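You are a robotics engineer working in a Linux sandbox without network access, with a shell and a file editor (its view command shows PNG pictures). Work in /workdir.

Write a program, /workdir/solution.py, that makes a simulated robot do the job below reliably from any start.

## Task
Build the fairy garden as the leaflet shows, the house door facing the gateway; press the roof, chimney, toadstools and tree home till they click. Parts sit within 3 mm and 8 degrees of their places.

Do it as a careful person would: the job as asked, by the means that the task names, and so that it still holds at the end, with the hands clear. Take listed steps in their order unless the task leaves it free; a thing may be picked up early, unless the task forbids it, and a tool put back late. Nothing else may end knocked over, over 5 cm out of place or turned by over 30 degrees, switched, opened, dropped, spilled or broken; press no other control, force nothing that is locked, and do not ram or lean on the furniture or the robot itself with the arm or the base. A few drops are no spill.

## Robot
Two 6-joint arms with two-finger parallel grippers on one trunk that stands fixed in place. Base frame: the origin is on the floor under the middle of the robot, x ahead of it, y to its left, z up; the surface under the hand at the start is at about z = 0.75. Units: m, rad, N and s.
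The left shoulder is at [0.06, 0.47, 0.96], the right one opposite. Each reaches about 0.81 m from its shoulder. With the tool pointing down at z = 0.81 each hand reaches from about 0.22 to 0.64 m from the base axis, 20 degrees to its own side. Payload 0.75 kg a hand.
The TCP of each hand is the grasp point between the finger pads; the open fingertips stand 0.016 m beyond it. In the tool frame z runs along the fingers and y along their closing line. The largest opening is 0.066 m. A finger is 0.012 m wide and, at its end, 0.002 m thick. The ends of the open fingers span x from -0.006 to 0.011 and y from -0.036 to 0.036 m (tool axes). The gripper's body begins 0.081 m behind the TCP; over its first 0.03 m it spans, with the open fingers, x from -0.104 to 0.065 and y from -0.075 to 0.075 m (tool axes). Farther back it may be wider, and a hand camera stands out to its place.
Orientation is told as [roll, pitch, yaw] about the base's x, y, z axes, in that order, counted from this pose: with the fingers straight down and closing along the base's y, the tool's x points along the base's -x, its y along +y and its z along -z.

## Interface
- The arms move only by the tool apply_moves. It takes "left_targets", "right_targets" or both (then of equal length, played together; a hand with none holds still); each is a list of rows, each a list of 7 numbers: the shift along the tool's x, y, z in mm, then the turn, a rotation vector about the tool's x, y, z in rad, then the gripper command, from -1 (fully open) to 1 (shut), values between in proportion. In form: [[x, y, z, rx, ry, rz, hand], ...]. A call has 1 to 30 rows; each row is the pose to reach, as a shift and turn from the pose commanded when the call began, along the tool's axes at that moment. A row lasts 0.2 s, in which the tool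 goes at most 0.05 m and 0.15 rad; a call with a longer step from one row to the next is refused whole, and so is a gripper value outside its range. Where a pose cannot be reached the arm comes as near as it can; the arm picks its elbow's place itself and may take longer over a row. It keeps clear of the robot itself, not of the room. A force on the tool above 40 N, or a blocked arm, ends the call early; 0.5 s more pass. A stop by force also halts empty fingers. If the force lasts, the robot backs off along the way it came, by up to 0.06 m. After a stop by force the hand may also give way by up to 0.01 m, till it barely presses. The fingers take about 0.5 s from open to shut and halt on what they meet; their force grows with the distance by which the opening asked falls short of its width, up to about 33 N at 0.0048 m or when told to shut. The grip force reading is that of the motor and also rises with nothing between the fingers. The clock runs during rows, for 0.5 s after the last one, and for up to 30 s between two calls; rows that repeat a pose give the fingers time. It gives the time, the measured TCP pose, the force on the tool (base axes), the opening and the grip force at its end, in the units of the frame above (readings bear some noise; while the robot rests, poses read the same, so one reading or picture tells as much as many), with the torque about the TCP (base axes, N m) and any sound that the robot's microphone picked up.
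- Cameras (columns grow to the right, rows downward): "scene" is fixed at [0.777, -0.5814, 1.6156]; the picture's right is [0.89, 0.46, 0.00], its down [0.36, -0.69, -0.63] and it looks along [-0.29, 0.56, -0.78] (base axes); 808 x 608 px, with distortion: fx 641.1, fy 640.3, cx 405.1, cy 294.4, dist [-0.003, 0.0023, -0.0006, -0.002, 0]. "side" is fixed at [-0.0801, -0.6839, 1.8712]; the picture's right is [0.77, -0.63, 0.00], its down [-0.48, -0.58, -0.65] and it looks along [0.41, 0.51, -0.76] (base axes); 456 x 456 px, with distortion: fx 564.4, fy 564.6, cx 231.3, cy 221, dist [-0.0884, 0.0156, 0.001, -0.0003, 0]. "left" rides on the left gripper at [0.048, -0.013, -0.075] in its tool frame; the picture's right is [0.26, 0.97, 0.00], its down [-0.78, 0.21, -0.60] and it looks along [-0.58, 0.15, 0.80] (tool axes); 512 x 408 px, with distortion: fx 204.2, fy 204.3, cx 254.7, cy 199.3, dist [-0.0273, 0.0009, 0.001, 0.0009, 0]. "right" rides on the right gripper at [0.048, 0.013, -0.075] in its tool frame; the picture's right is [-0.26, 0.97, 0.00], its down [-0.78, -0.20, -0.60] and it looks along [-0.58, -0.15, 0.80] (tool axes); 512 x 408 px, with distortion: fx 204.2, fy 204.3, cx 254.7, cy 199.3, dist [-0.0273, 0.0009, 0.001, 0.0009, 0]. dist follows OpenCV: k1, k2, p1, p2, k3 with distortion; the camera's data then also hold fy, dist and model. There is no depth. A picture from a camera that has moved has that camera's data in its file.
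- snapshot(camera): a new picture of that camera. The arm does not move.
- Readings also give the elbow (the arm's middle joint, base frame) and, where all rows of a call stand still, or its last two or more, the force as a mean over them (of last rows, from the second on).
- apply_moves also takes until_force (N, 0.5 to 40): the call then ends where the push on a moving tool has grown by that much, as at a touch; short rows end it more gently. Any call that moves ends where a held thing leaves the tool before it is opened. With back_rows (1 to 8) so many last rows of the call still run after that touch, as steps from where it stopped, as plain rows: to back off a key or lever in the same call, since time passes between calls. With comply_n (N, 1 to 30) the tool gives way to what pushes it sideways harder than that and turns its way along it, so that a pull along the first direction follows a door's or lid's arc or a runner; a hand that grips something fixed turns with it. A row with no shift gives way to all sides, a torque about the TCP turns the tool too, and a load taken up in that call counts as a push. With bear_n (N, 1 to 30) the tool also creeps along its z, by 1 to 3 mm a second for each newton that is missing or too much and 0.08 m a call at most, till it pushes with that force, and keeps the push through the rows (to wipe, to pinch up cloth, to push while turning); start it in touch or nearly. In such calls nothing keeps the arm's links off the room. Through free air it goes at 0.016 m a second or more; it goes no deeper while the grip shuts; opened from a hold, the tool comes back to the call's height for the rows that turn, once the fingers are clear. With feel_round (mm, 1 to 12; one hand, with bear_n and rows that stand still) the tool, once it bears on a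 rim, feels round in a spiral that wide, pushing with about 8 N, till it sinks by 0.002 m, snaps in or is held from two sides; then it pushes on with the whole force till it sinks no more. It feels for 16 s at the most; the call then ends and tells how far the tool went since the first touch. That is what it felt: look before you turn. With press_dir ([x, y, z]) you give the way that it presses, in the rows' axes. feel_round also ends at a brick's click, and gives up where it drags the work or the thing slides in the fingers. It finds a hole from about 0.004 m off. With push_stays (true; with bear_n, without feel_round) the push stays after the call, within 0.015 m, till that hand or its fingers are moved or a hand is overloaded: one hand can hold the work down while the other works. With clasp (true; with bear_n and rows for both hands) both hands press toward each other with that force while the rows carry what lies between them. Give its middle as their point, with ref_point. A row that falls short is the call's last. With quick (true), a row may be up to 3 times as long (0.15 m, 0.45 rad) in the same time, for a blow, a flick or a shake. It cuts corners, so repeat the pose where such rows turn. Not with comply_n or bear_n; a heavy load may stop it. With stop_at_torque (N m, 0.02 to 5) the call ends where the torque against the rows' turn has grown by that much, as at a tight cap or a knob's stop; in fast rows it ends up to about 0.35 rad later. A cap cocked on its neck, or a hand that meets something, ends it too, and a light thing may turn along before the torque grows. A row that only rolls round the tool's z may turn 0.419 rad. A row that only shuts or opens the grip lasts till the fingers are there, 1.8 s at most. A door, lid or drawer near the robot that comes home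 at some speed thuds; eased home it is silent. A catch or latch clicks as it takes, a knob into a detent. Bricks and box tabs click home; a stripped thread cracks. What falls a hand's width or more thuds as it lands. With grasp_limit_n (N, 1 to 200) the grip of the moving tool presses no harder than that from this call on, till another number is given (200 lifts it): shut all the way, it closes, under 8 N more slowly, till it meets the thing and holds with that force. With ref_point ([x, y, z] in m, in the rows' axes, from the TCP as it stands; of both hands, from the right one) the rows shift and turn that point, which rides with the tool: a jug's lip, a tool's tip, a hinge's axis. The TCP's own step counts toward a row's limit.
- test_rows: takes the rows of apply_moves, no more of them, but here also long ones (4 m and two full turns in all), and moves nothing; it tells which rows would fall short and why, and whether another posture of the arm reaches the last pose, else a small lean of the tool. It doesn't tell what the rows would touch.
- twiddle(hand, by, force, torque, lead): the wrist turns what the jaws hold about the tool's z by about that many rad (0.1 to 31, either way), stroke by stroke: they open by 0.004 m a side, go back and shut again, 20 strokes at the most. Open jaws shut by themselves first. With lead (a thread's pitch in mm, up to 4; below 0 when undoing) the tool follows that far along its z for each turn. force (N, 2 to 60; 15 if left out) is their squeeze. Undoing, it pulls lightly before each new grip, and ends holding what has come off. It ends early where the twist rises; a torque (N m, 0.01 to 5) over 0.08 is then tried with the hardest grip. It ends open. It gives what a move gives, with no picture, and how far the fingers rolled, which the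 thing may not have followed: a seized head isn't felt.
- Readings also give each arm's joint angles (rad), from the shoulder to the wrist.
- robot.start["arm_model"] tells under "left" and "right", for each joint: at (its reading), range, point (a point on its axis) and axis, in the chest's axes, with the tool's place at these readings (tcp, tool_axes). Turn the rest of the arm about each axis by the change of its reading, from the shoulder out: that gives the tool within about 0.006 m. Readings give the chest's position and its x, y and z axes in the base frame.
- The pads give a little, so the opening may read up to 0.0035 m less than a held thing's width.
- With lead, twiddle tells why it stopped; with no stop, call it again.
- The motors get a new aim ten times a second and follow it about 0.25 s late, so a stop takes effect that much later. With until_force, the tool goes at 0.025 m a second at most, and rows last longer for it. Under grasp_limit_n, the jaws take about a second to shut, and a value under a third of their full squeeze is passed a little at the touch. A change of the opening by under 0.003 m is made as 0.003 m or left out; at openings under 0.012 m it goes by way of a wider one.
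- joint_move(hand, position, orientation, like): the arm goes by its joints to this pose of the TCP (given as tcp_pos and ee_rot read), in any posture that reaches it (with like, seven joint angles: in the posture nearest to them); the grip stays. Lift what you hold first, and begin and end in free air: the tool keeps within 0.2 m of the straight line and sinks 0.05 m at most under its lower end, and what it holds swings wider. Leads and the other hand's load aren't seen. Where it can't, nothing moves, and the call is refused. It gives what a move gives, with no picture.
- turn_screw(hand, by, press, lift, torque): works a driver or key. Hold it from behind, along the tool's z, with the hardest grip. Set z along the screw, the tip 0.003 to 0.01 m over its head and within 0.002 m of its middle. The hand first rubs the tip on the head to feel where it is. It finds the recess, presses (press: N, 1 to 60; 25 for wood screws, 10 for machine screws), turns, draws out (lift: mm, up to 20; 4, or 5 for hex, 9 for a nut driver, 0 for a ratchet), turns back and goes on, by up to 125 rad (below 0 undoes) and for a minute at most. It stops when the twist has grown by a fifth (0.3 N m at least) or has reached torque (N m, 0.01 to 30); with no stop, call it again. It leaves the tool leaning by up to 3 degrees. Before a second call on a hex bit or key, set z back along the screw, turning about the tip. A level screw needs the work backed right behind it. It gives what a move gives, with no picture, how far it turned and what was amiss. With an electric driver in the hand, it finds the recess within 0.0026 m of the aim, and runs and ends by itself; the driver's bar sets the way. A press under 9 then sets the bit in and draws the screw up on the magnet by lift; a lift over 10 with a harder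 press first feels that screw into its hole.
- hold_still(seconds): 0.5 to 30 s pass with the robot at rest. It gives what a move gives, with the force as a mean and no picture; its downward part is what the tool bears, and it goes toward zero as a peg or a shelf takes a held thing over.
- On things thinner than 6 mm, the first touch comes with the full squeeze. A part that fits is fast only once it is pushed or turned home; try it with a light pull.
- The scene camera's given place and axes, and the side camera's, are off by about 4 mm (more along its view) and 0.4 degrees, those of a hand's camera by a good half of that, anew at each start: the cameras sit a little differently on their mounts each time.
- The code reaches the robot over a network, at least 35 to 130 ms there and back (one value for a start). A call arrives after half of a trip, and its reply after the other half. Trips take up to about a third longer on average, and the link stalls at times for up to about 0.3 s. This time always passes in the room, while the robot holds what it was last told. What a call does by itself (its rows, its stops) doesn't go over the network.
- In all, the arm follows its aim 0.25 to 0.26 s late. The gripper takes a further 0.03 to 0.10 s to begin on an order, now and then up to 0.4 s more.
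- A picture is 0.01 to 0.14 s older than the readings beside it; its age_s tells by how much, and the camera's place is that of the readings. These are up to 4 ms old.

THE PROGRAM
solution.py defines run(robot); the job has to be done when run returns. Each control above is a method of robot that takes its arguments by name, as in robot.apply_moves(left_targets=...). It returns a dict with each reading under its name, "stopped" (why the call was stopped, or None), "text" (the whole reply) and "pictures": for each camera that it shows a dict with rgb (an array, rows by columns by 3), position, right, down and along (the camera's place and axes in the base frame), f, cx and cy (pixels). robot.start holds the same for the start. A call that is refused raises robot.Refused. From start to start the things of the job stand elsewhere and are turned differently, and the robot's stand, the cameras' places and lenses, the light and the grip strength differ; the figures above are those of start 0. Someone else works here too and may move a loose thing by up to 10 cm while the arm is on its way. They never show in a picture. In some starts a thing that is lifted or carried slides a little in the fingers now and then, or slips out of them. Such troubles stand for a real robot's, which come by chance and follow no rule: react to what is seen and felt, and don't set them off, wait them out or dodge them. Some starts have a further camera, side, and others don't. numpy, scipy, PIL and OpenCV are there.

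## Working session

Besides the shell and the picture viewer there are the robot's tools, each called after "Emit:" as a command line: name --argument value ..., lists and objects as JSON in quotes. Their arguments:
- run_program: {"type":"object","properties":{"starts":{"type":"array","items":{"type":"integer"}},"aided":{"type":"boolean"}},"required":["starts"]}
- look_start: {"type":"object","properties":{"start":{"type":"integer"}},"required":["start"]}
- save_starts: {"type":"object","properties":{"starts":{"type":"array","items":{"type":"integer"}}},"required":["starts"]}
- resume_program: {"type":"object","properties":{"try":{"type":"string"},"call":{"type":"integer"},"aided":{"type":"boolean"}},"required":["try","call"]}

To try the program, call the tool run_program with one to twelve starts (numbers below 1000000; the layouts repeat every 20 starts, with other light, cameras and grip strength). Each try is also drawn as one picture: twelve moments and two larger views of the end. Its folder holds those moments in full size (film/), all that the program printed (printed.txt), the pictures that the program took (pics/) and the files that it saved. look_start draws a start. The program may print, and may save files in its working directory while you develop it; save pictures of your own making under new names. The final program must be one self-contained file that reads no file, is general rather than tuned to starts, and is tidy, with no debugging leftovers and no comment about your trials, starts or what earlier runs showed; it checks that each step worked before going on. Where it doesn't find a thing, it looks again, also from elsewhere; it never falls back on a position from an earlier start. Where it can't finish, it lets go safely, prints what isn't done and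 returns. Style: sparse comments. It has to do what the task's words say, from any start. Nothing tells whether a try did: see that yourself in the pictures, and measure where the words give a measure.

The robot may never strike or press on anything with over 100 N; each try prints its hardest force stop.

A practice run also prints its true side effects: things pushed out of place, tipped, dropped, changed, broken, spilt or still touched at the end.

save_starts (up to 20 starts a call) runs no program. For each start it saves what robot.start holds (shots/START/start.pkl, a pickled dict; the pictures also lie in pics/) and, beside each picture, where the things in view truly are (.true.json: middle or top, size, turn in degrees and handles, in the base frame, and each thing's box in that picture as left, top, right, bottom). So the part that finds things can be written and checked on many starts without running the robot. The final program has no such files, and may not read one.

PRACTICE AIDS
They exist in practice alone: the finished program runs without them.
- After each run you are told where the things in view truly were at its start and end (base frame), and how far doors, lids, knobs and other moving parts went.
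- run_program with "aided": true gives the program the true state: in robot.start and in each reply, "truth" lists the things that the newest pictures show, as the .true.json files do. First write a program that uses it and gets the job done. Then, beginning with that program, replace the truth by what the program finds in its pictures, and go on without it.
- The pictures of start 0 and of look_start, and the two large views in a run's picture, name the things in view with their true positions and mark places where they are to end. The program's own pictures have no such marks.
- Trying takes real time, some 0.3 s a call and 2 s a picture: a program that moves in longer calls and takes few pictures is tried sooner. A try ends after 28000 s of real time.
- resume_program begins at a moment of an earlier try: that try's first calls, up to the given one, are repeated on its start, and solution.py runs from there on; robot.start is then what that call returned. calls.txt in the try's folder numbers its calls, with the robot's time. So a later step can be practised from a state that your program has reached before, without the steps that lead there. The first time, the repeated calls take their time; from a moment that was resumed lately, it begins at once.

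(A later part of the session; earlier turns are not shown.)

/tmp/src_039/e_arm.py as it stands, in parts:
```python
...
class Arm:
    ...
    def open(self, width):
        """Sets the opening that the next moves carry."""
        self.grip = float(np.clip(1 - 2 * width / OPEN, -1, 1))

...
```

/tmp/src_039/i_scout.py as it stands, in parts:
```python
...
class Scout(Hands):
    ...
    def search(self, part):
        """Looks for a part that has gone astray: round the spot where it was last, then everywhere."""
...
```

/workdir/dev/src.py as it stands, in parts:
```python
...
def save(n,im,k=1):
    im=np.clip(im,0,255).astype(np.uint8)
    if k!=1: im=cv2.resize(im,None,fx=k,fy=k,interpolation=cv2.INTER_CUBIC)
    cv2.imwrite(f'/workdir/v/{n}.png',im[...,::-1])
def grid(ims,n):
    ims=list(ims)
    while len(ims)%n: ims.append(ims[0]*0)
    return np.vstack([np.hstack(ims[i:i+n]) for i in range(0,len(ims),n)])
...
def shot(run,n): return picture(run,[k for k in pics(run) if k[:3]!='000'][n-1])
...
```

```bash
cd /workdir; f=runs/039_start179/dev.txt; sed -n 1,62p $f | cut -c1-170; echo ...; awk '/===== tall stalk/{f=1} /===== red cap/{f=0} f' $f | grep -v "  press" | head -70 | cut -c1-170
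```

```text
  36 p16  rack 0.62
  36 p16  leaflet 0.63
  36 p16  found roof 1.98 [459.5 -144.0 750.4] 0.36 0.63
  36 p16  found red cap 1.88 [285.0 5.0 750.0] 0.39 1.48
  36 p16  found square stone 1.56 [576.2 -171.8 750.0] 1.00 0.64
  36 p16  found three-sided stone 1.38 [394.2 -85.5 749.9] 1.94 0.61
  36 p16  found flower pot 1.87 [561.9 -223.7 749.6] 0.93 1.23
  36 p16  found tree 1.30 [433.3 567.3 754.3] 78.51 1.29
  36 p16  found house 1.40 [285.2 -283.5 748.9] 0.56
  36 p16  found round stone 1.15 [634.0 -172.0 750.0] 0.22 0.72
  36 p16  found block 1.59 [630.4 -108.5 751.1] 1.45 1.55
  36 p16  found orange cap 1.55 [461.4 -74.7 750.1] 0.04 0.84
  36 p16  found chimney 1.20 [711.6 188.5 755.3] 84.27 0.67
  36 p16  found tall stalk 1.06 [339.8 126.7 757.3] 89.84 1.06
  36 p16  found short stalk 0.83 [358.2 36.1 757.4] 90.31
  38 p17  study tall stalk 0.01/42
  40 p18  study tall stalk 1.08/1 1.06/1 0.33/22
  42 p19  study tall stalk 0.90/1 0.26/46 0.21/47
  44 p20  study tall stalk 0.80/1 0.79/1 0.41/16
  44 p20  rummage tall stalk 0.99 [363.4 111.9 758.4] 91.17 0.84 [363.5 111.9 758.8] 89.58 0.34 [365.9 48.4 765.2] 60.20
  44 p20    ends 0.05 0.63 0.58
  46 p21    ends 0.13 0.57 0.50
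  48 p22  study short stalk 0.85/5 0.27/60
  50 p23  study short stalk 0.76/4 0.16/82
  52 p24  study short stalk 0.28/105 0.26/25 0.06/59
  54 p25  study short stalk 0.68/4 0.24/44 0.11/34
  54 p25  rummage short stalk 0.82 [375.4 22.1 755.3] 92.94 0.36 [307.4 4.1 769.2] 11.92 0.30 [333.4 164.6 761.7] 53.56
  92 p43  found short stalk 0.96 [385.6 5.6 757.0] 89.69
  92 p43  bay [543.8 92.2 750.0] [360.0 20.0 750.0] 10.53 ['three-sided stone', 'tall stalk', 'short stalk', 'red cap', 'orange cap']
  95 p44  study three-sided stone 1.24/4
  95 p44  direct three-sided stone right 0.09 left 0.3 0.0 right 0.0 0.0
  95 p44    via right 0.09 0.05 [393.8 -241.6 750.0]
  97 p45    aim 0.62 [0.3 -0.0 -0.8]
 106 p45  STOP stopped in row 1 (right hand): the held thing left the tool; the commanded pose is now the measured one
 107 p45  pick three-sided stone right tilt 2.64 off [0.4 -0.4 0.4 3.1 -1.4 5.4] width 23.10 24.60
 113 p45  put three-sided stone [1.9 0.1 2.0 2.2 -7.6 10.4] [-3.3 -3.1 13.5]
 119 p46  study tall stalk 0.49/7 0.11/55
 121 p47  study tall stalk 0.57/8 0.48/9 0.10/62
 123 p48  study tall stalk 0.34/54 0.12/43 -0.03/25
 125 p49  study tall stalk 0.81/1 0.80/2 0.42/16
 125 p49  rummage tall stalk 0.93 [363.6 112.0 758.8] 90.21 0.66 [365.8 110.4 758.9] 89.27 0.18 [375.7 60.7 759.3] 80.86
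 125 p49    ends 0.18 0.55 0.50
 125 p49  direct tall stalk left 2.15 left 0.1 0.0 right 1.2 0.0
 125 p49    via left 1.20 0.07 [259.6 235.2 757.4]
 127 p50    aim 0.65 [-0.1 -0.1 1.3]
 137 p50  pick tall stalk left tilt 5.77 off [0.1 -1.7 0.1 4.7 1.2 -1.9] width 13.50 14.80
 143 p50  put tall stalk [-1.3 1.4 0.7 0.4 2.0 0.1] [-3.9 5.3 16.9]
 148 p51  study short stalk 0.17/48 0.02/45 0.01/81
 150 p52  study short stalk 0.82/2 0.27/73 0.18/56
 152 p53  study short stalk 0.23/16 0.06/68
 154 p54  study short stalk 0.68/2 0.26/114 0.16/27
 154 p54  rummage short stalk 0.74 [374.0 21.9 758.6] 88.88 0.51 [649.1 -39.1 771.4] 11.14 0.06 [320.1 -1.1 761.7] 56.52
 154 p54  MISHAP the short stalk isn't where it was
 159 p54  bay [543.8 92.2 750.0] [360.0 20.0 750.0] 6.03 ['red cap', 'orange cap']
 161 p55  study red cap 1.88/2
 161 p55  direct red cap left 0.00 left 0.0 0.0 right 0.0 0.0
 161 p55    via right 0.02 0.00 [480.0 -300.0 750.0]
 164 p56    aim 0.88 [0.1 2.2 1.1]
 174 p56  STOP stopped in row 1 (right hand): the held thing left the tool; the commanded pose is now the measured one
 175 p56  pick red cap right tilt 0.05 off [0.4 1.6 1.7 -3.7 1.5 -2.8] width 38.70 40.00
 183 p56  put red cap [0.2 -0.2 1.7 3.1 -3.7 -1.9] [-3.1 -2.6 14.7]
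 188 p57  study orange cap 1.39/6
...
 598 p138 ===== tall stalk clock 964.00 cpu 126
 601 p139 study tall stalk 0.34/72 0.25/73
 603 p140 study tall stalk 0.37/14 0.07/78
 605 p141 study tall stalk 0.66/97 0.50/3 0.19/86
 607 p142 study tall stalk 0.92/2 0.31/19
 607 p142 rummage tall stalk 0.97 [267.7 212.2 757.9] 90.91 0.68 [416.6 -135.9 768.6] 85.76 0.65 [245.5 -16.4 797.0] 117.59
 607 p142   ends 0.25 0.53 0.46
 607 p142 direct tall stalk left 1.76 left 0.0 0.6 right 27.1 0.0
 609 p143   aim 0.65 [-1.1 -0.2 -0.0]
 620 p143 pick tall stalk left tilt 24.96 off [0.2 -1.7 -1.1 -1.2 -1.5 -0.6] width 13.50 14.80
 626 p145   ends 0.37 0.76 0.65
 626 p145   ends 0.47 0.70 0.60
 626 p145   in hand 0.76 [2.2 0.7 0.0 -1.6 4.5 3.2] [0.0 0.0 0.0]
 634 p147   in hand 0.79 [0.9 0.4 0.2 -1.3 -2.6 2.7] [0.0 0.0 0.0]
 636 p147   at [0.0 0.0] [0.5 1.7 0.9 9.5 -3.0 12.2] | true-est [-1.0 0.1 -0.1] yaw -74 tilt 1 z 31.0
 639 p147   in [-0.5 -0.6 0.8 4.7 5.6 5.9] [-1.9 5.1 4.3]
 641 p147    # heard snap
 646 p149   left True 0.73 [-0.2 -0.0 -0.4 0.2 -3.3 1.0] | true-est [-0.4 -0.5 0.3] yaw -74 tilt 0 z 22.0
 646 p149 ===== short stalk clock 1042.00 cpu 137
 656 p153 rummage short stalk 0.83 [383.4 26.3 807.2] 16.23 0.67 [454.2 -14.7 787.6] 98.36 0.61 [451.5 15.3 795.1] 77.91
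 659 p154 study short stalk
 661 p155 study short stalk
 663 p156 study short stalk
 665 p157 study short stalk 0.27/127
 665 p157 rummage short stalk 0.90 [385.6 40.0 801.2] 173.07 0.60 [458.3 1.4 785.9] 85.76 0.48 [512.8 -23.5 753.1] 77.11
 665 p157   ends -0.09 0.47 0.56
 666 p158   ends 0.04 0.53 0.58
 668 p159   ends 0.02 0.48 0.50
 671 p160   ends 0.04 0.26 0.24
 673 p161 study short stalk
 675 p162 study short stalk 0.40/125
 677 p163 study short stalk
 679 p164 study short stalk
 679 p164 rummage short stalk 0.64 [395.3 25.6 786.5] 89.98 0.41 [319.1 -128.3 758.2] 88.35 0.08 [414.0 -241.5 768.5] 143.86
 679 p164 MISHAP the short stalk isn't where it was
 693 p168 rummage short stalk 0.67 [442.1 -26.0 793.5] 129.92 0.65 [388.9 37.0 793.4] 46.08 0.54 [566.0 -248.5 765.4] 45.57
 695 p169 study short stalk
 697 p170 study short stalk
 699 p171 study short stalk 0.07/89
 701 p172 study short stalk 0.15/81
 701 p172 rummage short stalk 1.18 [421.6 -26.8 808.1] 2.36 0.66 [230.7 26.6 790.7] 108.86 0.66 [235.8 -21.1 790.2] 62.88
 701 p172   ends 0.06 0.69 0.63
 703 p173   ends 0.16 0.74 0.64
 705 p174 study short stalk
 707 p175 study short stalk
 709 p176 study short stalk
 711 p177 study short stalk
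 711 p177 rummage short stalk 0.70 [247.5 -65.7 770.9] 83.62 0.69 [420.9 -26.9 797.8] 177.17 0.57 [318.0 112.0 788.5] 94.25
 711 p177 MISHAP the short stalk isn't where it was
 726 p181 rummage short stalk 0.76 [421.8 -26.4 795.5] 179.12 0.56 [567.2 -249.8 763.4] 46.41 0.55 [374.0 117.6 786.3] 80.01
 728 p182 study short stalk 0.14/84
 730 p183 study short stalk 0.08/125
 732 p184 study short stalk 0.07/125
 734 p185 study short stalk
 734 p185 rummage short stalk 0.98 [421.5 -26.6 807.6] 1.65 0.59 [437.2 76.7 788.1] 86.59 0.55 [330.3 103.6 788.9] 94.48
 734 p185   ends -0.11 0.57 0.52
 736 p186 study short stalk 0.32/87
 738 p187 study short stalk
 741 p188 study short stalk
 743 p189 study short stalk
 743 p189 rummage short stalk 0.86 [421.2 -26.3 810.2] 179.78 0.61 [267.7 96.3 794.1] 93.38 0.53 [336.3 116.3 787.7] 86.11
 743 p189   ends 0.02 0.58 0.67
 745 p190   ends -0.00 0.78 0.81
 748 p191   ends 0.15 0.68 0.54
 748 p191 direct short stalk right 0.43 left 0.6 0.2 right 0.4 0.0
 750 p192   aim 0.71 [1.6 2.4 -4.6]
 761 p192 STOP stopped in row 1 (right hand): the held thing left the tool; the commanded pose is now the measured one
 762 p192 pick short stalk right tilt 1.23 off [1.1 1.2 1.0 3.9 5.5 3.1] width 13.70 14.80
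 763 p192    # heard pop
 764 p192   risk left 175.48 21 True
```

```bash
cd /workdir/dev; sed -n 62,80p ../runs/039_start179/dev.txt | cut -c1-150; python - <<'E'
from src import *
run='039_start179'
ims=[shot(run,k)['rgb'] for k in (17,18,19,20,22,23,24,25,51,52,53,54)]
save('a',grid(ims,3))
E
```

```text
 188 p57  study orange cap 1.39/6
 188 p57  direct orange cap right 0.02 left 1.0 0.0 right 0.0 0.0
 188 p57    via right 0.03 0.02 [600.0 -330.0 750.0]
 190 p58    aim 0.86 [-1.8 7.5 -1.0]
 200 p58  pick orange cap right tilt 4.69 off [1.1 -0.3 0.3 0.9 -3.0 -1.3] width 28.90 29.60
 208 p58  put orange cap [0.4 0.6 2.5 -1.5 -1.3 3.3] [-7.2 -1.6 7.8]
 225 p59  rim left 0.03 6.00 [1.7 -1.1 2.2 -13.1 -8.9 3.7]
 226 p59     # left hand out of reach, approached as far as the arm can row 16 (row 16: the arm would meet the robot's body; short by 0.004 m and 0.0 
 226 p59    dragged [-7.0 -0.4 1.6 3.7 15.9 -18.6] [9.9 3.1 2.3] 6.10
 250 p69  ===== round stone clock 480.60 cpu 88
 252 p70  study round stone 1.51/7
 252 p70  direct round stone right 0.57 left inf 0.0 right 0.3 0.1
 254 p71    aim 0.61 [-0.8 0.0 0.0]
 265 p71  pick round stone right tilt 22.64 off [-2.1 -0.4 0.1 -1.0 -8.9 1.8] width 23.10 24.00
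 269 p71  DROP round stone [355.4 42.9 852.0]
 269 p71  MISHAP dropped on purpose
 282 p75  rummage round stone 1.55 [355.5 42.6 784.3] 95.55 1.55 [355.5 42.6 784.3] 95.55 0.68 [447.8 -34.3 783.0] 45.35
 284 p76  study round stone
 286 p77  study round stone
```

View /workdir/v/a.png

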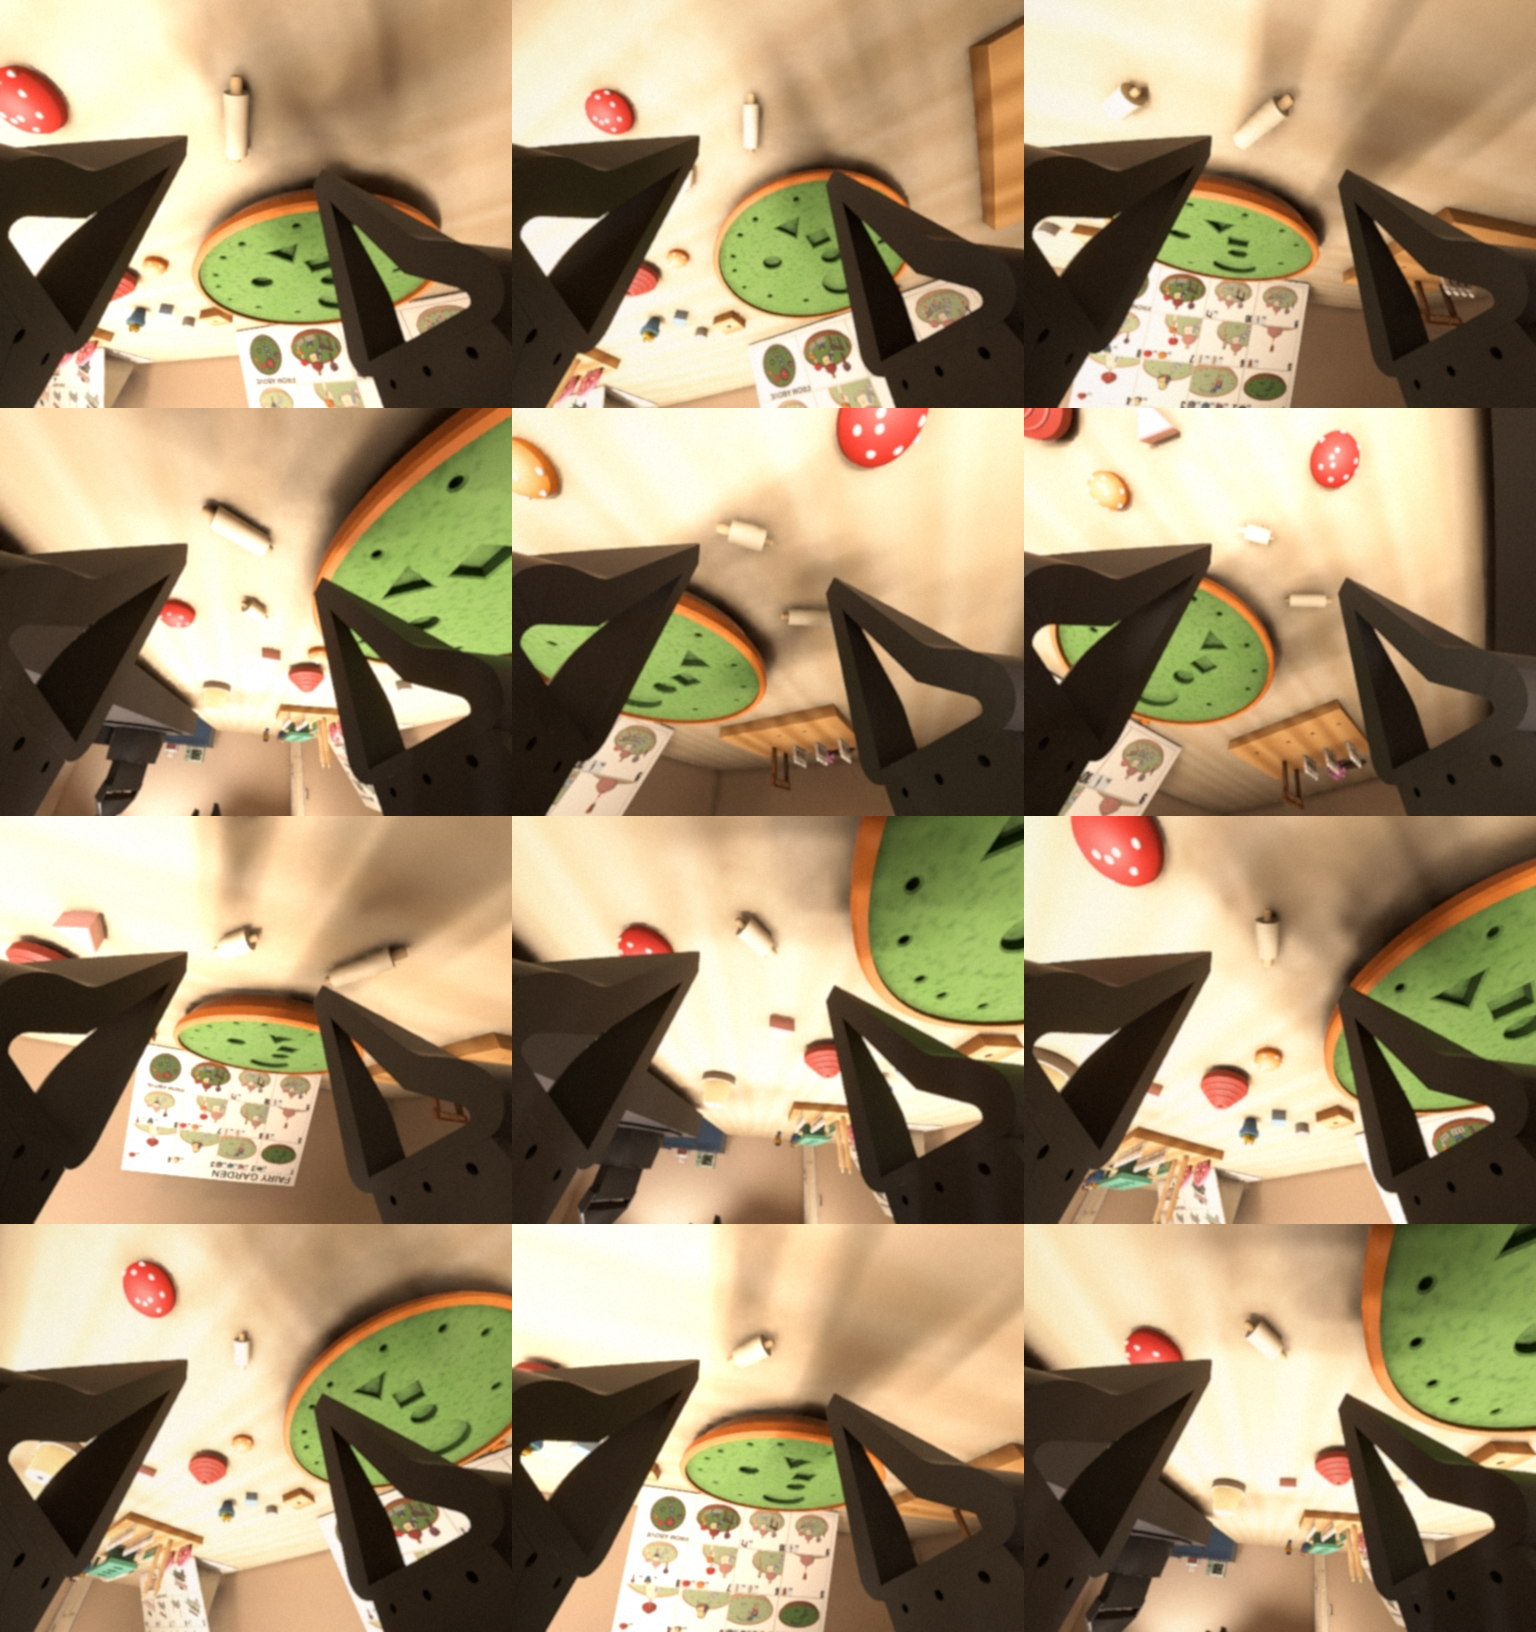

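```bash
cd /workdir; python - <<'E'
import glob,re,collections,numpy as np
D=collections.defaultdict(list)
for f in sorted(glob.glob('runs/03[24789]_*/dev.txt')):
    cur=None;best=0
    for l in open(f):
        m=re.search(r' study ([a-z -]+?\d?)( [-\d].*)?$',l.rstrip())
        if m:
            c=[(float(a),float(b)) for a,b in re.findall(r'(-?[\d.]+)/(\d+)',m.group(2) or '')]
            r=max([a for a,b in c if b<25],default=0)
            if cur!=m.group(1): cur=m.group(1); best=0
            best=max(best,r)
        elif cur and ('direct' in l):
            D[cur].append((best,f.split('/')[1][-3:])); cur=None
        elif 'MISHAP' in l or 'rummage' in l and False: cur=None
for k,v in D.items():
    v.sort(); print(k,len(v),'low:',' '.join(f'{a:.2f}({b})' for a,b in v if a<1.0)[:330])
E
echo; sed -n '/DROP chimney/,$p' runs/039_start169/dev.txt | head -50 | cut -c1-170
```

```text
three-sided stone 80 low: 0.00(171)
tall stalk 116 low: 0.00(114) 0.81(179) 0.92(179)
short stalk 120 low: 0.00(179) 0.00(179) 0.00(t79) 0.88(119) 0.92(159) 0.98(t83)
red cap 73 low: 0.00(179) 0.00(179) 0.00(179) 0.00(179)
orange cap 66 low: 
round stone 71 low: 0.00(176) 0.00(179) 0.00(180)
square stone 70 low: 0.00(112)
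house 81 low: 0.00(115) 0.00(162) 0.00(165) 0.00(177) 0.61(177)
roof 67 low: 0.00(115)
chimney 114 low: 0.00(116) 0.64(116) 0.71(117) 0.90(116)
flower pot 63 low: 
tree 87 low: 0.59(170)
fence 28 low: 0.00(112) 0.00(116) 0.00(116) 0.00(116) 0.00(120) 0.00(174) 0.00(174) 0.00(t84) 0.00(t84) 0.00(t84) 0.00(t84) 0.54(170)
gateway 19 low: 0.00(175) 0.00(175) 0.00(175) 0.00(175) 0.00(175) 0.00(175) 0.00(175) 0.00(175) 0.00(175) 0.00(175) 0.00(175) 0.00(175) 0.00(175) 0.00(175)

 371 p78  DROP chimney [349.0 292.0 855.0]
 371 p78  MISHAP dropped on purpose
 384 p82  rummage chimney 1.17 [610.4 -116.7 758.7] 98.33 0.76 [448.6 94.5 793.1] 160.93 0.70 [480.6 -35.7 756.7] 83.01
 387 p83  study chimney
 389 p84  study chimney
 391 p85  study chimney 0.40/65
 393 p86  study chimney 0.72/29
 393 p86  rummage chimney 0.82 [499.3 -324.9 765.4] 64.42 0.76 [265.0 -62.4 759.8] 108.59 0.59 [621.7 -128.6 762.1] 96.65
 396 p87  study chimney
 398 p88  study chimney
 400 p89  study chimney 0.78/85 0.73/119 0.72/84
 402 p90  study chimney
 402 p90  rummage chimney 0.74 [458.4 111.1 791.0] 126.19 0.63 [311.4 161.3 760.8] 83.19 0.57 [418.4 378.3 779.5] 69.34
 405 p91  study chimney
 407 p92  study chimney
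 410 p93  study chimney
 412 p94  study chimney 0.81/119 0.74/63 0.69/126
 412 p94  rummage chimney 0.74 [438.6 129.5 787.3] 89.70 0.67 [327.3 -90.0 756.8] 92.02 0.65 [468.6 -18.6 767.5] 144.41
 447 p110 rack 0.75
 447 p110 leaflet 0.74
 447 p110 found red cap 1.85 [472.2 -137.0 750.1] 0.05 0.67
 447 p110 found flower pot 1.88 [505.9 -306.0 749.8] 1.19 1.47
 447 p110 found tree 1.21 [626.6 234.3 755.7] 80.07 1.20
 447 p110 found block 1.64 [614.9 -149.1 752.1] 2.02 1.56
 447 p110 found orange cap 1.55 [269.2 242.5 750.0] 0.22 0.63
 447 p110 found chimney 0.74 [248.9 123.0 754.8] 83.95 0.69
 447 p110 found tall stalk 1.28 [409.6 426.1 756.8] 89.63 1.28
 447 p110 found short stalk 1.33 [582.6 226.2 757.1] 89.35 0.70
 449 p111 study chimney
 451 p112 study chimney
 453 p113 study chimney
 455 p114 study chimney
 455 p114 rummage chimney 0.73 [445.9 168.4 754.0] 87.46 0.71 [256.6 101.8 757.2] 94.18 0.65 [363.5 167.2 756.3] 63.88
 457 p115 study chimney
 459 p116 study chimney
 461 p117 study chimney
 463 p118 study chimney
 463 p118 rummage chimney 0.73 [261.7 112.9 761.7] 131.46 0.63 [458.3 1.5 788.9] 93.47 0.54 [464.4 58.1 794.0] 93.11
 465 p119 study chimney
 467 p120 study chimney
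 469 p121 study chimney
 471 p122 study chimney 0.86/80
 471 p122 rummage chimney 0.77 [239.4 61.4 751.2] 96.54 0.77 [448.7 102.3 784.6] 89.57 0.62 [467.2 5.7 795.6] 141.90
 509 p140 found chimney 0.74 [248.9 123.0 754.8] 83.95 0.70
 511 p141 study chimney 0.69/32
 513 p142 study chimney
 515 p143 study chimney
 517 p144 study chimney
 517 p144 rummage chimney 0.76 [520.4 98.8 758.1] 117.86 0.72 [256.8 102.9 757.3] 97.07 0.50 [370.1 161.8 787.5] 151.70
 519 p145 study chimney
```

```bash
cd /workdir; sed -n '/DROP gateway/,$p' runs/039_start175/dev.txt | head -40 | cut -c1-170; echo; sed -n '/DROP chimney/,$p' runs/039_start176/dev.txt | grep -v study | head -60 | cut -c1-170
```

```text
 970 p183 DROP gateway [378.3 59.8 991.9]
 970 p183 MISHAP dropped on purpose
 983 p187 rummage gateway 1.19 [347.7 55.4 809.0] 85.15 1.11 [353.5 69.3 811.3] 16.35 0.61 [451.2 335.6 773.8] 86.43
 985 p188 study gateway
 987 p189 study gateway
 989 p190 study gateway 0.28/122
 990 p190    # heard pop
 991 p191 study gateway
 991 p191 rummage gateway 1.39 [348.9 66.6 809.7] 87.83 1.39 [348.9 66.6 809.7] 87.90 0.62 [444.7 238.8 765.4] 89.39
 993 p192 study gateway
 995 p193 study gateway
 997 p194 study gateway 0.28/111
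 999 p195 study gateway
 999 p195 rummage gateway 1.52 [351.1 69.9 808.1] 89.61 0.61 [452.3 247.6 765.2] 108.84 0.39 [615.2 281.2 795.2] 54.42
 999 p195 direct gateway left inf left inf 0.0 right inf 0.0
 999 p195   wedged None inf [0.0 0.0 0.0 0.0 0.0 0.0] 0.00 0.01
 999 p195   via left inf inf None
 999 p195 rake left 4.35 [-0.5 0.9 0.0] [14.8 -25.6 -2.8]
1002 p196   aim 0.81 [-0.8 0.2 1.6]
1011 p196   risk left 8.51 54 False
1014 p197 study gateway
1016 p198 study gateway
1018 p199 study gateway
1021 p200 study gateway
1021 p200 rummage gateway 1.51 [349.5 60.5 789.4] 98.08 0.98 [459.0 -6.8 797.5] 125.63 0.52 [611.1 338.7 773.0] 91.28
1021 p200 direct gateway left inf left 111.1 0.0 right inf 0.0
1021 p200   wedged left 99.05 [-2.8 1.0 -1.9 -140.0 62.2 136.6] 0.06 0.07
1021 p200   via left 0 99.05 [300.0 276.0 753.9]
1021 p200 rake right 2.38 [-0.5 0.9 0.0] [20.1 -34.9 7.0]
1024 p201   aim 0.85 [-0.5 0.1 -0.2]
1036 p202 study gateway
1038 p203 study gateway
1041 p204 study gateway
1043 p205 study gateway
1043 p205 rummage gateway 1.71 [347.0 62.9 789.5] 99.19 0.65 [412.3 266.0 807.6] 24.49 0.49 [481.4 213.7 808.4] 40.35
1043 p205 direct gateway left inf left 111.2 0.0 right 108.1 0.0
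1043 p205   wedged right 95.29 [-2.8 -0.5 -1.9 -140.0 -38.2 140.0] 0.06 0.07
1043 p205   via right 0 95.29 [300.0 276.0 753.9]
1043 p205 rake left 5.03 [-0.3 1.0 0.0] [0.4 -1.5 0.2]
1046 p206   aim 0.88 [0.9 -0.1 -2.3]

 516 p112 DROP chimney [440.1 -69.3 899.6]
 516 p112 MISHAP dropped on purpose
 529 p116 rummage chimney 1.59 [461.7 -95.4 762.6] 179.35 1.59 [461.6 -95.4 762.6] 179.79 0.74 [466.4 -28.4 766.6] 104.30
 535 p119 direct chimney left inf left 33.3 0.0 right 0.2 0.2
 535 p119   via right 32.55 29.66 [470.6 -230.6 755.1]
 535 p119   passing right inf None
 535 p119 rake right 1.24 [-0.7 -0.7 0.0] [8.0 8.0 -9.2]
 537 p120   aim 0.89 [-0.6 0.4 0.1]
 548 p121 direct chimney left inf left 28.8 0.0 right 0.2 0.2
 548 p121   via right 32.50 29.61 [470.6 -230.6 755.1]
 548 p121   passing right inf None
 548 p121 rake right 0.58 [-0.7 -0.7 0.0] [7.6 7.6 -9.2]
 550 p122   aim 0.82 [-0.5 0.7 -0.1]
 561 p123 direct chimney left inf left 32.6 0.0 right 0.2 0.2
 561 p123   via right 32.61 29.72 [470.6 -230.6 755.1]
 561 p123   passing right inf None
 561 p123 rake right 1.43 [-0.7 -0.7 0.0] [8.0 8.0 -9.2]
 563 p124   aim 0.89 [0.3 0.2 0.3]
 575 p125 direct chimney left inf left 29.2 0.0 right 0.2 0.2
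 575 p125   via right 32.56 29.67 [470.6 -230.6 755.1]
 575 p125   passing right inf None
 575 p125 rake right 0.61 [-0.7 -0.7 0.0] [7.5 7.5 -9.2]
 577 p126   aim 0.83 [-0.6 0.5 -0.3]
 588 p127 direct chimney left inf left 29.1 0.0 right 0.2 0.2
 588 p127   via right 32.56 29.67 [470.6 -230.6 755.1]
 588 p127   passing right inf None
 588 p127 MISHAP the chimney can't be gripped
 595 p128 direct chimney left inf left 29.1 0.0 right 0.2 0.2
 595 p128   via right 32.48 29.59 [470.6 -230.6 755.1]
 595 p128   passing right inf None
 595 p128 rake right 1.00 [-0.7 -0.7 0.0] [8.5 8.5 -9.2]
 597 p129   aim 0.81 [-0.6 0.5 -0.3]
 608 p130 direct chimney left inf left 28.9 0.0 right 0.2 0.2
 608 p130   via right 32.57 29.68 [470.6 -230.6 755.1]
 608 p130   passing right inf None
 608 p130 rake right 0.62 [-0.7 -0.7 0.0] [7.6 7.6 -9.2]
 610 p131   aim 0.83 [-0.7 0.3 0.0]
 621 p132 direct chimney left inf left 30.0 0.0 right 0.2 0.2
 621 p132   via right 32.56 29.66 [470.6 -230.6 755.1]
 621 p132   passing right inf None
 621 p132 rake right 2.13 [-0.7 -0.7 0.0] [8.0 8.0 -9.2]
 623 p133   aim 0.89 [-0.2 0.1 0.4]
 634 p134 direct chimney left inf left 29.3 0.0 right 0.3 0.2
 634 p134   via right 32.56 29.67 [470.6 -230.6 755.1]
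 634 p134   passing right inf None
 634 p134 rake right 0.71 [-0.7 -0.7 0.0] [7.6 7.6 -9.1]
 636 p135   aim 0.83 [-0.6 0.8 -0.6]
 647 p136 direct chimney left inf left 29.9 0.0 right 0.3 0.2
 647 p136   via right 32.56 29.67 [470.6 -230.6 755.1]
 647 p136   passing right inf None
 647 p136 MISHAP the chimney can't be gripped
 654 p137 direct chimney left inf left 29.8 0.0 right 0.4 0.2
 654 p137   via right 32.54 29.65 [470.6 -230.6 755.1]
 654 p137   passing right inf None
 654 p137 rake right 1.99 [-0.7 -0.7 0.0] [8.0 8.0 -9.2]
 656 p138   aim 0.90 [-0.0 0.2 0.6]
 667 p139 direct chimney left inf left 74.9 0.0 right 0.4 0.2
 667 p139   via right 32.59 29.70 [470.6 -230.6 755.1]
 667 p139   passing right inf None
 667 p139 rake right 0.99 [-0.7 -0.7 0.0] [8.4 8.4 -9.1]
```

```bash
cd /workdir/dev; sed -n '/^ 667/,/===== tall/p' ../runs/039_start176/dev.txt | tail -42 | cut -c1-130; python - <<'E'
from src import *
ims=[shot('039_start169',k)['rgb'] for k in (79,80,81,82)]+[shot('039_start175',k)['rgb'] for k in (192,203,204,205)]+[shot('039_start176',k)['rgb'] for k in (117,120,122,124)]
save('a',grid(ims,3))
E
```

```text
 667 p139 direct chimney left inf left 74.9 0.0 right 0.4 0.2
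 667 p139   via right 32.59 29.70 [470.6 -230.6 755.1]
 667 p139   passing right inf None
 667 p139 rake right 0.99 [-0.7 -0.7 0.0] [8.4 8.4 -9.1]
 670 p140   aim 0.83 [-0.6 0.8 -0.4]
 681 p141 study chimney 1.48/4
 681 p141 direct chimney left inf left 77.4 0.0 right 0.7 0.2
 681 p141   via right 32.64 29.75 [470.6 -230.6 755.1]
 681 p141   passing right inf None
 681 p141 rake right 2.25 [-0.7 -0.7 0.0] [8.1 8.1 -9.2]
 684 p142   aim 0.87 [-0.1 -0.0 0.2]
 695 p143 study chimney 1.41/6
 695 p143 direct chimney left inf left 85.4 0.0 right 0.8 0.2
 695 p143   via right 32.62 29.73 [470.6 -230.6 755.1]
 695 p143   passing right inf None
 695 p143 rake right 1.09 [-0.5 -0.9 0.0] [6.0 10.4 -9.2]
 698 p144   aim 0.82 [-0.7 1.1 0.0]
 709 p145 study chimney 1.51/6
 709 p145 direct chimney left inf left 115.6 0.0 right 1.1 0.2
 709 p145   via right 32.63 29.74 [470.6 -230.6 755.1]
 709 p145   passing right inf None
 709 p145 MISHAP the chimney can't be gripped
 716 p146 study chimney 1.56/1
 716 p146 direct chimney left inf left 114.2 0.0 right 1.2 0.2
 716 p146   via right 32.63 29.74 [470.6 -230.6 755.1]
 716 p146   passing right inf None
 716 p146 rake right 2.12 [-0.5 -0.9 0.0] [4.0 6.9 6.1]
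 718 p147   aim 0.84 [-0.6 -1.0 -0.6]
 729 p148 study chimney 1.63/15
 729 p148 direct chimney right 3.04 left inf 0.0 right 1.8 0.2
 731 p149   aim 0.82 [0.0 0.2 -0.7]
 741 p149 STOP stopped in row 1 (right hand): the held thing left the tool; the commanded pose is now the measured one
 742 p149 pick chimney right tilt 23.82 off [0.3 0.6 0.9 -2.4 3.5 -4.0] width 13.50 14.80
 747 p151   in hand 0.90 [0.6 -1.1 1.6 -0.7 -16.3 0.9] [0.2 -0.1 0.3]
 754 p153   in hand 0.90 [-0.2 -0.8 1.7 -0.6 -17.8 0.8] [0.3 -0.1 0.2]
 756 p153   at [0.0 0.0] [-0.3 0.5 2.7 2.1 -1.9 12.2] | true-est [-0.6 0.1 -0.0] yaw -177 tilt 1 z 107.0
 759 p153   in [-0.3 -0.3 1.6 0.5 -3.5 14.2] [0.4 1.1 1.8]
 760 p153   press 8 0.65 [-0.2 2.6 12.4] 0
 761 p153    # heard snap
 761 p153   press 11 1.70 [0.4 1.6 14.2] 1
 766 p155   left True 0.91 [-0.1 0.3 -0.7 10.2 13.9 -1.4] | true-est [0.0 0.0 0.7] yaw -176 tilt 0 z 97.0
 766 p155 ===== tall stalk clock 1252.50 cpu 165
```

View /workdir/v/a.png

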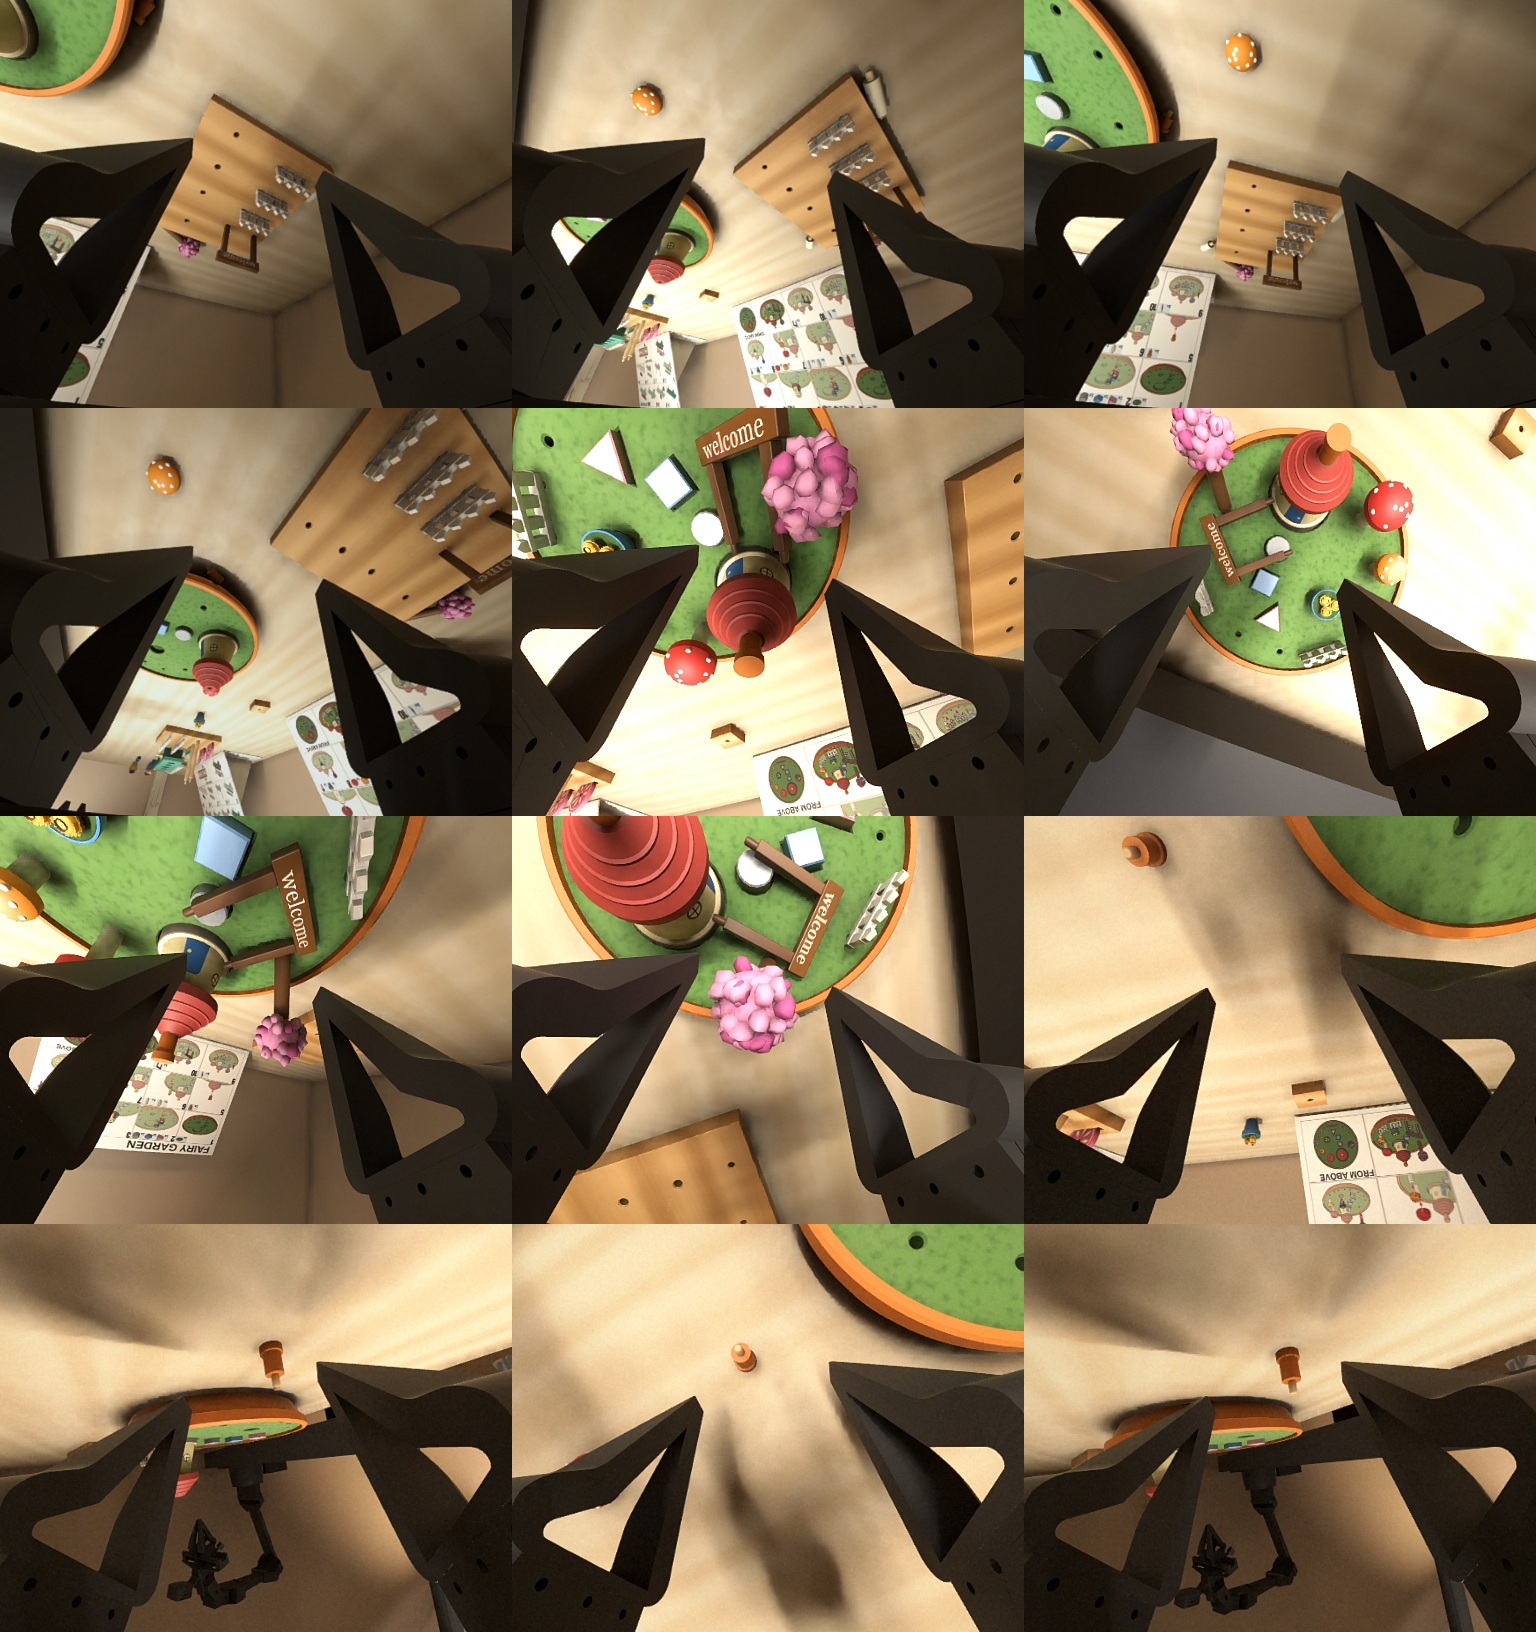

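```bash
cd /workdir; grep -H "heard" runs/03[124789]_*/dev.txt | sed 's/.*heard//' | sort | uniq -c; grep -B3 -A3 -H "heard.*pop" runs/03[124789]_*/dev.txt | sed 's/runs.//; s/.dev.txt//' | cut -c1-150 | head -90
```

```text
     12  pop
    421  snap
      1  snap, snap
     19  thud
031_start73- 673 p132   in [0.0 0.3 2.0 10.9 5.4 -8.9] [-0.8 -1.4 3.3]
031_start73- 674 p132    # heard snap
031_start73- 674 p132   press 8 1.44 [-1.6 -2.6 9.9] True
031_start73: 675 p132    # heard pop
031_start73- 677 p132    # heard snap
031_start73- 680 p134   left True 0.92 [-0.1 0.1 0.3 -5.7 -2.2 -10.6] | true-est [0.1 -0.1 -0.3] yaw -115 tilt 0 z 70.0
031_start73- 680 p134 ===== orange cap clock 961.70 cpu 89
--
031_start80- 740 p145   press 14 0.93 [4.3 5.8 9.1] False
031_start80- 741 p145    # heard snap
031_start80- 741 p145   press 17 1.58 [2.0 2.8 11.6] True
031_start80: 742 p145    # heard pop
031_start80- 747 p147   left True 0.93 [0.2 0.1 0.9 0.3 3.1 1.7] | true-est [-0.5 0.4 1.7] yaw -37 tilt 0 z 71.0
031_start80- 747 p147 ===== orange cap clock 1100.80 cpu 90
031_start80- 750 p148 study orange cap 1.37/1
--
032_start82- 572 p116   in [0.9 0.7 4.5 18.5 -16.1 -4.5] [-0.8 -1.3 3.9]
032_start82- 579 p118   in hand 0.93 [-2.4 1.0 -0.8 -2.5 3.2 0.6] [-0.4 0.1 -0.3]
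032_start82- 581 p118   at [1.2 0.0] [-1.1 -0.0 -1.0 6.6 4.7 0.6] | true-est [-0.2 0.1 0.3] yaw 99 tilt 1 z 74.0
032_start82: 583 p118    # heard pop
032_start82- 584 p118   in [2.2 2.3 1.9 16.3 -3.4 -0.8] [-0.8 -1.5 5.0]
032_start82- 585 p118    # heard snap
032_start82- 585 p118   press 8 1.51 [-1.1 -0.4 11.9] 0
--
034_start113- 641 p126   in hand 0.94 [-0.8 0.1 -1.5 0.8 -0.8 0.0] [-0.0 0.0 -0.1]
034_start113- 647 p128   in hand 0.93 [-0.2 -0.4 -1.5 0.9 -0.2 -0.2] [-0.1 0.0 -0.1]
034_start113- 649 p128   at [0.0 0.0] [0.7 0.5 1.1 3.6 1.5 3.0] | true-est [-0.7 1.1 0.1] yaw -173 tilt 0 z 76.0
034_start113: 652 p128    # heard pop
034_start113- 652 p128   in [0.5 0.4 1.5 5.0 1.7 2.5] [0.2 -0.7 5.8]
034_start113- 653 p128    # heard snap
034_start113- 653 p128   press 8 0.91 [-0.7 -0.8 10.6] 0
--
034_start115- 751 p154   in hand 0.94 [-1.7 1.7 -1.4 -2.9 -0.2 0.5] [-0.5 -0.1 -0.1]
034_start115- 758 p156   in hand 0.95 [-2.2 0.9 -1.1 -0.7 3.3 0.1] [-0.5 -0.1 -0.3]
034_start115- 760 p156   at [0.0 0.0] [0.5 -0.2 2.1 0.9 -4.9 0.8] | true-est [-0.8 0.5 0.3] yaw 135 tilt 0 z 78.0
034_start115: 763 p156    # heard pop
034_start115- 763 p156   in [0.5 0.3 3.4 5.1 -5.0 -0.6] [0.5 -0.7 2.6]
034_start115- 764 p156    # heard snap
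034_start115- 771 p158   in hand 0.94 [-1.9 0.8 -1.0 -0.4 4.4 -0.2] [-0.4 -0.2 -0.4]
--
034_start119- 692 p142   in hand 0.95 [-1.7 0.7 -1.4 0.2 -6.5 -0.5] [-0.3 0.1 -0.1]
034_start119- 698 p144   in hand 0.91 [-0.7 0.6 1.2 -0.6 5.1 -0.4] [-0.1 -0.0 -0.1]
034_start119- 699 p144   at [0.0 0.0] [-1.3 -2.0 0.5 -4.9 15.4 -1.4] | true-est [-0.4 -0.2 -0.4] yaw -174 tilt 1 z 75.0
034_start119: 702 p144    # heard pop
034_start119- 702 p144   in [1.6 0.9 1.4 8.3 3.9 -2.1] [0.9 0.4 5.3]
034_start119- 703 p144    # heard snap
034_start119- 703 p144   press 8 1.73 [-1.4 -1.8 10.4] 0
--
038_start162- 754 p152   in [0.4 0.4 1.5 4.2 -10.9 2.2] [-0.3 -0.8 4.3]
038_start162- 755 p152    # heard snap
038_start162- 755 p152   press 8 1.29 [0.1 -2.0 8.6] 1
038_start162: 756 p152    # heard pop
038_start162- 757 p152    # heard snap
038_start162- 760 p154   left True 0.92 [-0.0 -0.4 0.3 -9.2 -5.0 14.7] | true-est [0.9 -0.8 -0.3] yaw -51 tilt 0 z 70.0
038_start162- 760 p154 ===== orange cap clock 1150.70 cpu 201
--
038_start166- 563 p117   in [0.3 0.4 1.3 -0.8 2.0 -11.9] [-2.7 -3.3 4.4]
038_start166- 564 p117    # heard snap
038_start166- 564 p117   press 8 1.32 [-3.7 -4.4 10.4] 1
038_start166: 565 p117    # heard pop
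038_start166- 566 p117    # heard snap
038_start166- 569 p119   left True 0.86 [0.2 0.2 -0.4 -0.9 -3.9 -2.0] | true-est [-1.1 0.7 0.6] yaw 108 tilt 0 z 52.0
038_start166- 569 p119 ===== flower pot clock 834.50 cpu 62
--
038_start168- 613 p123   in hand 0.90 [-1.6 -0.7 -0.0 1.9 2.4 -0.3] [-0.3 0.2 0.0]
038_start168- 620 p125   in hand 0.91 [-0.8 -0.9 -0.2 0.3 4.4 -0.3] [-0.3 0.2 -0.3]
038_start168- 622 p125   at [0.0 0.0] [0.1 -0.8 -0.6 3.5 4.5 -1.8] | true-est [0.1 1.0 -0.1] yaw 85 tilt 0 z 75.0
038_start168: 625 p125    # heard pop
038_start168- 625 p125   in [1.0 1.4 1.4 13.9 -0.0 -3.4] [0.2 1.6 6.8]
038_start168- 626 p125    # heard snap
038_start168- 626 p125   press 8 1.08 [2.1 2.7 12.7] 0
--
039_start172- 689 p131   in [0.8 -0.8 4.6 -7.8 -14.5 5.7] [-3.4 5.7 10.4]
039_start172- 697 p133   in hand 0.90 [0.5 -0.4 -0.2 0.9 12.3 -0.1] [-0.2 0.1 0.1]
039_start172- 699 p133   at [0.0 0.0] [0.2 -0.1 1.4 -0.6 -2.7 -3.8] | true-est [1.3 0.3 -0.5] yaw -76 tilt 0 z 76.0
039_start172: 702 p133    # heard pop
039_start172- 702 p133   in [0.5 -0.8 1.6 -4.2 -5.5 -3.9] [-0.6 1.4 5.3]
039_start172- 703 p133    # heard snap, snap
039_start172- 703 p133   press 8 1.24 [-3.8 3.6 11.7] 1
--
039_start175- 985 p188 study gateway
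039_start175- 987 p189 study gateway
039_start175- 989 p190 study gateway 0.28/122
039_start175: 990 p190    # heard pop
039_start175- 991 p191 study gateway
039_start175- 991 p191 rummage gateway 1.39 [348.9 66.6 809.7] 87.83 1.39 [348.9 66.6 809.7] 87.90 0.62 [444.7 238.8 765.4] 89.39
039_start175- 993 p192 study gateway
--
039_start179- 750 p192   aim 0.71 [1.6 2.4 -4.6]
039_start179- 761 p192 STOP stopped in row 1 (right hand): the held thing left the tool; the commanded pose is now the measured one
```

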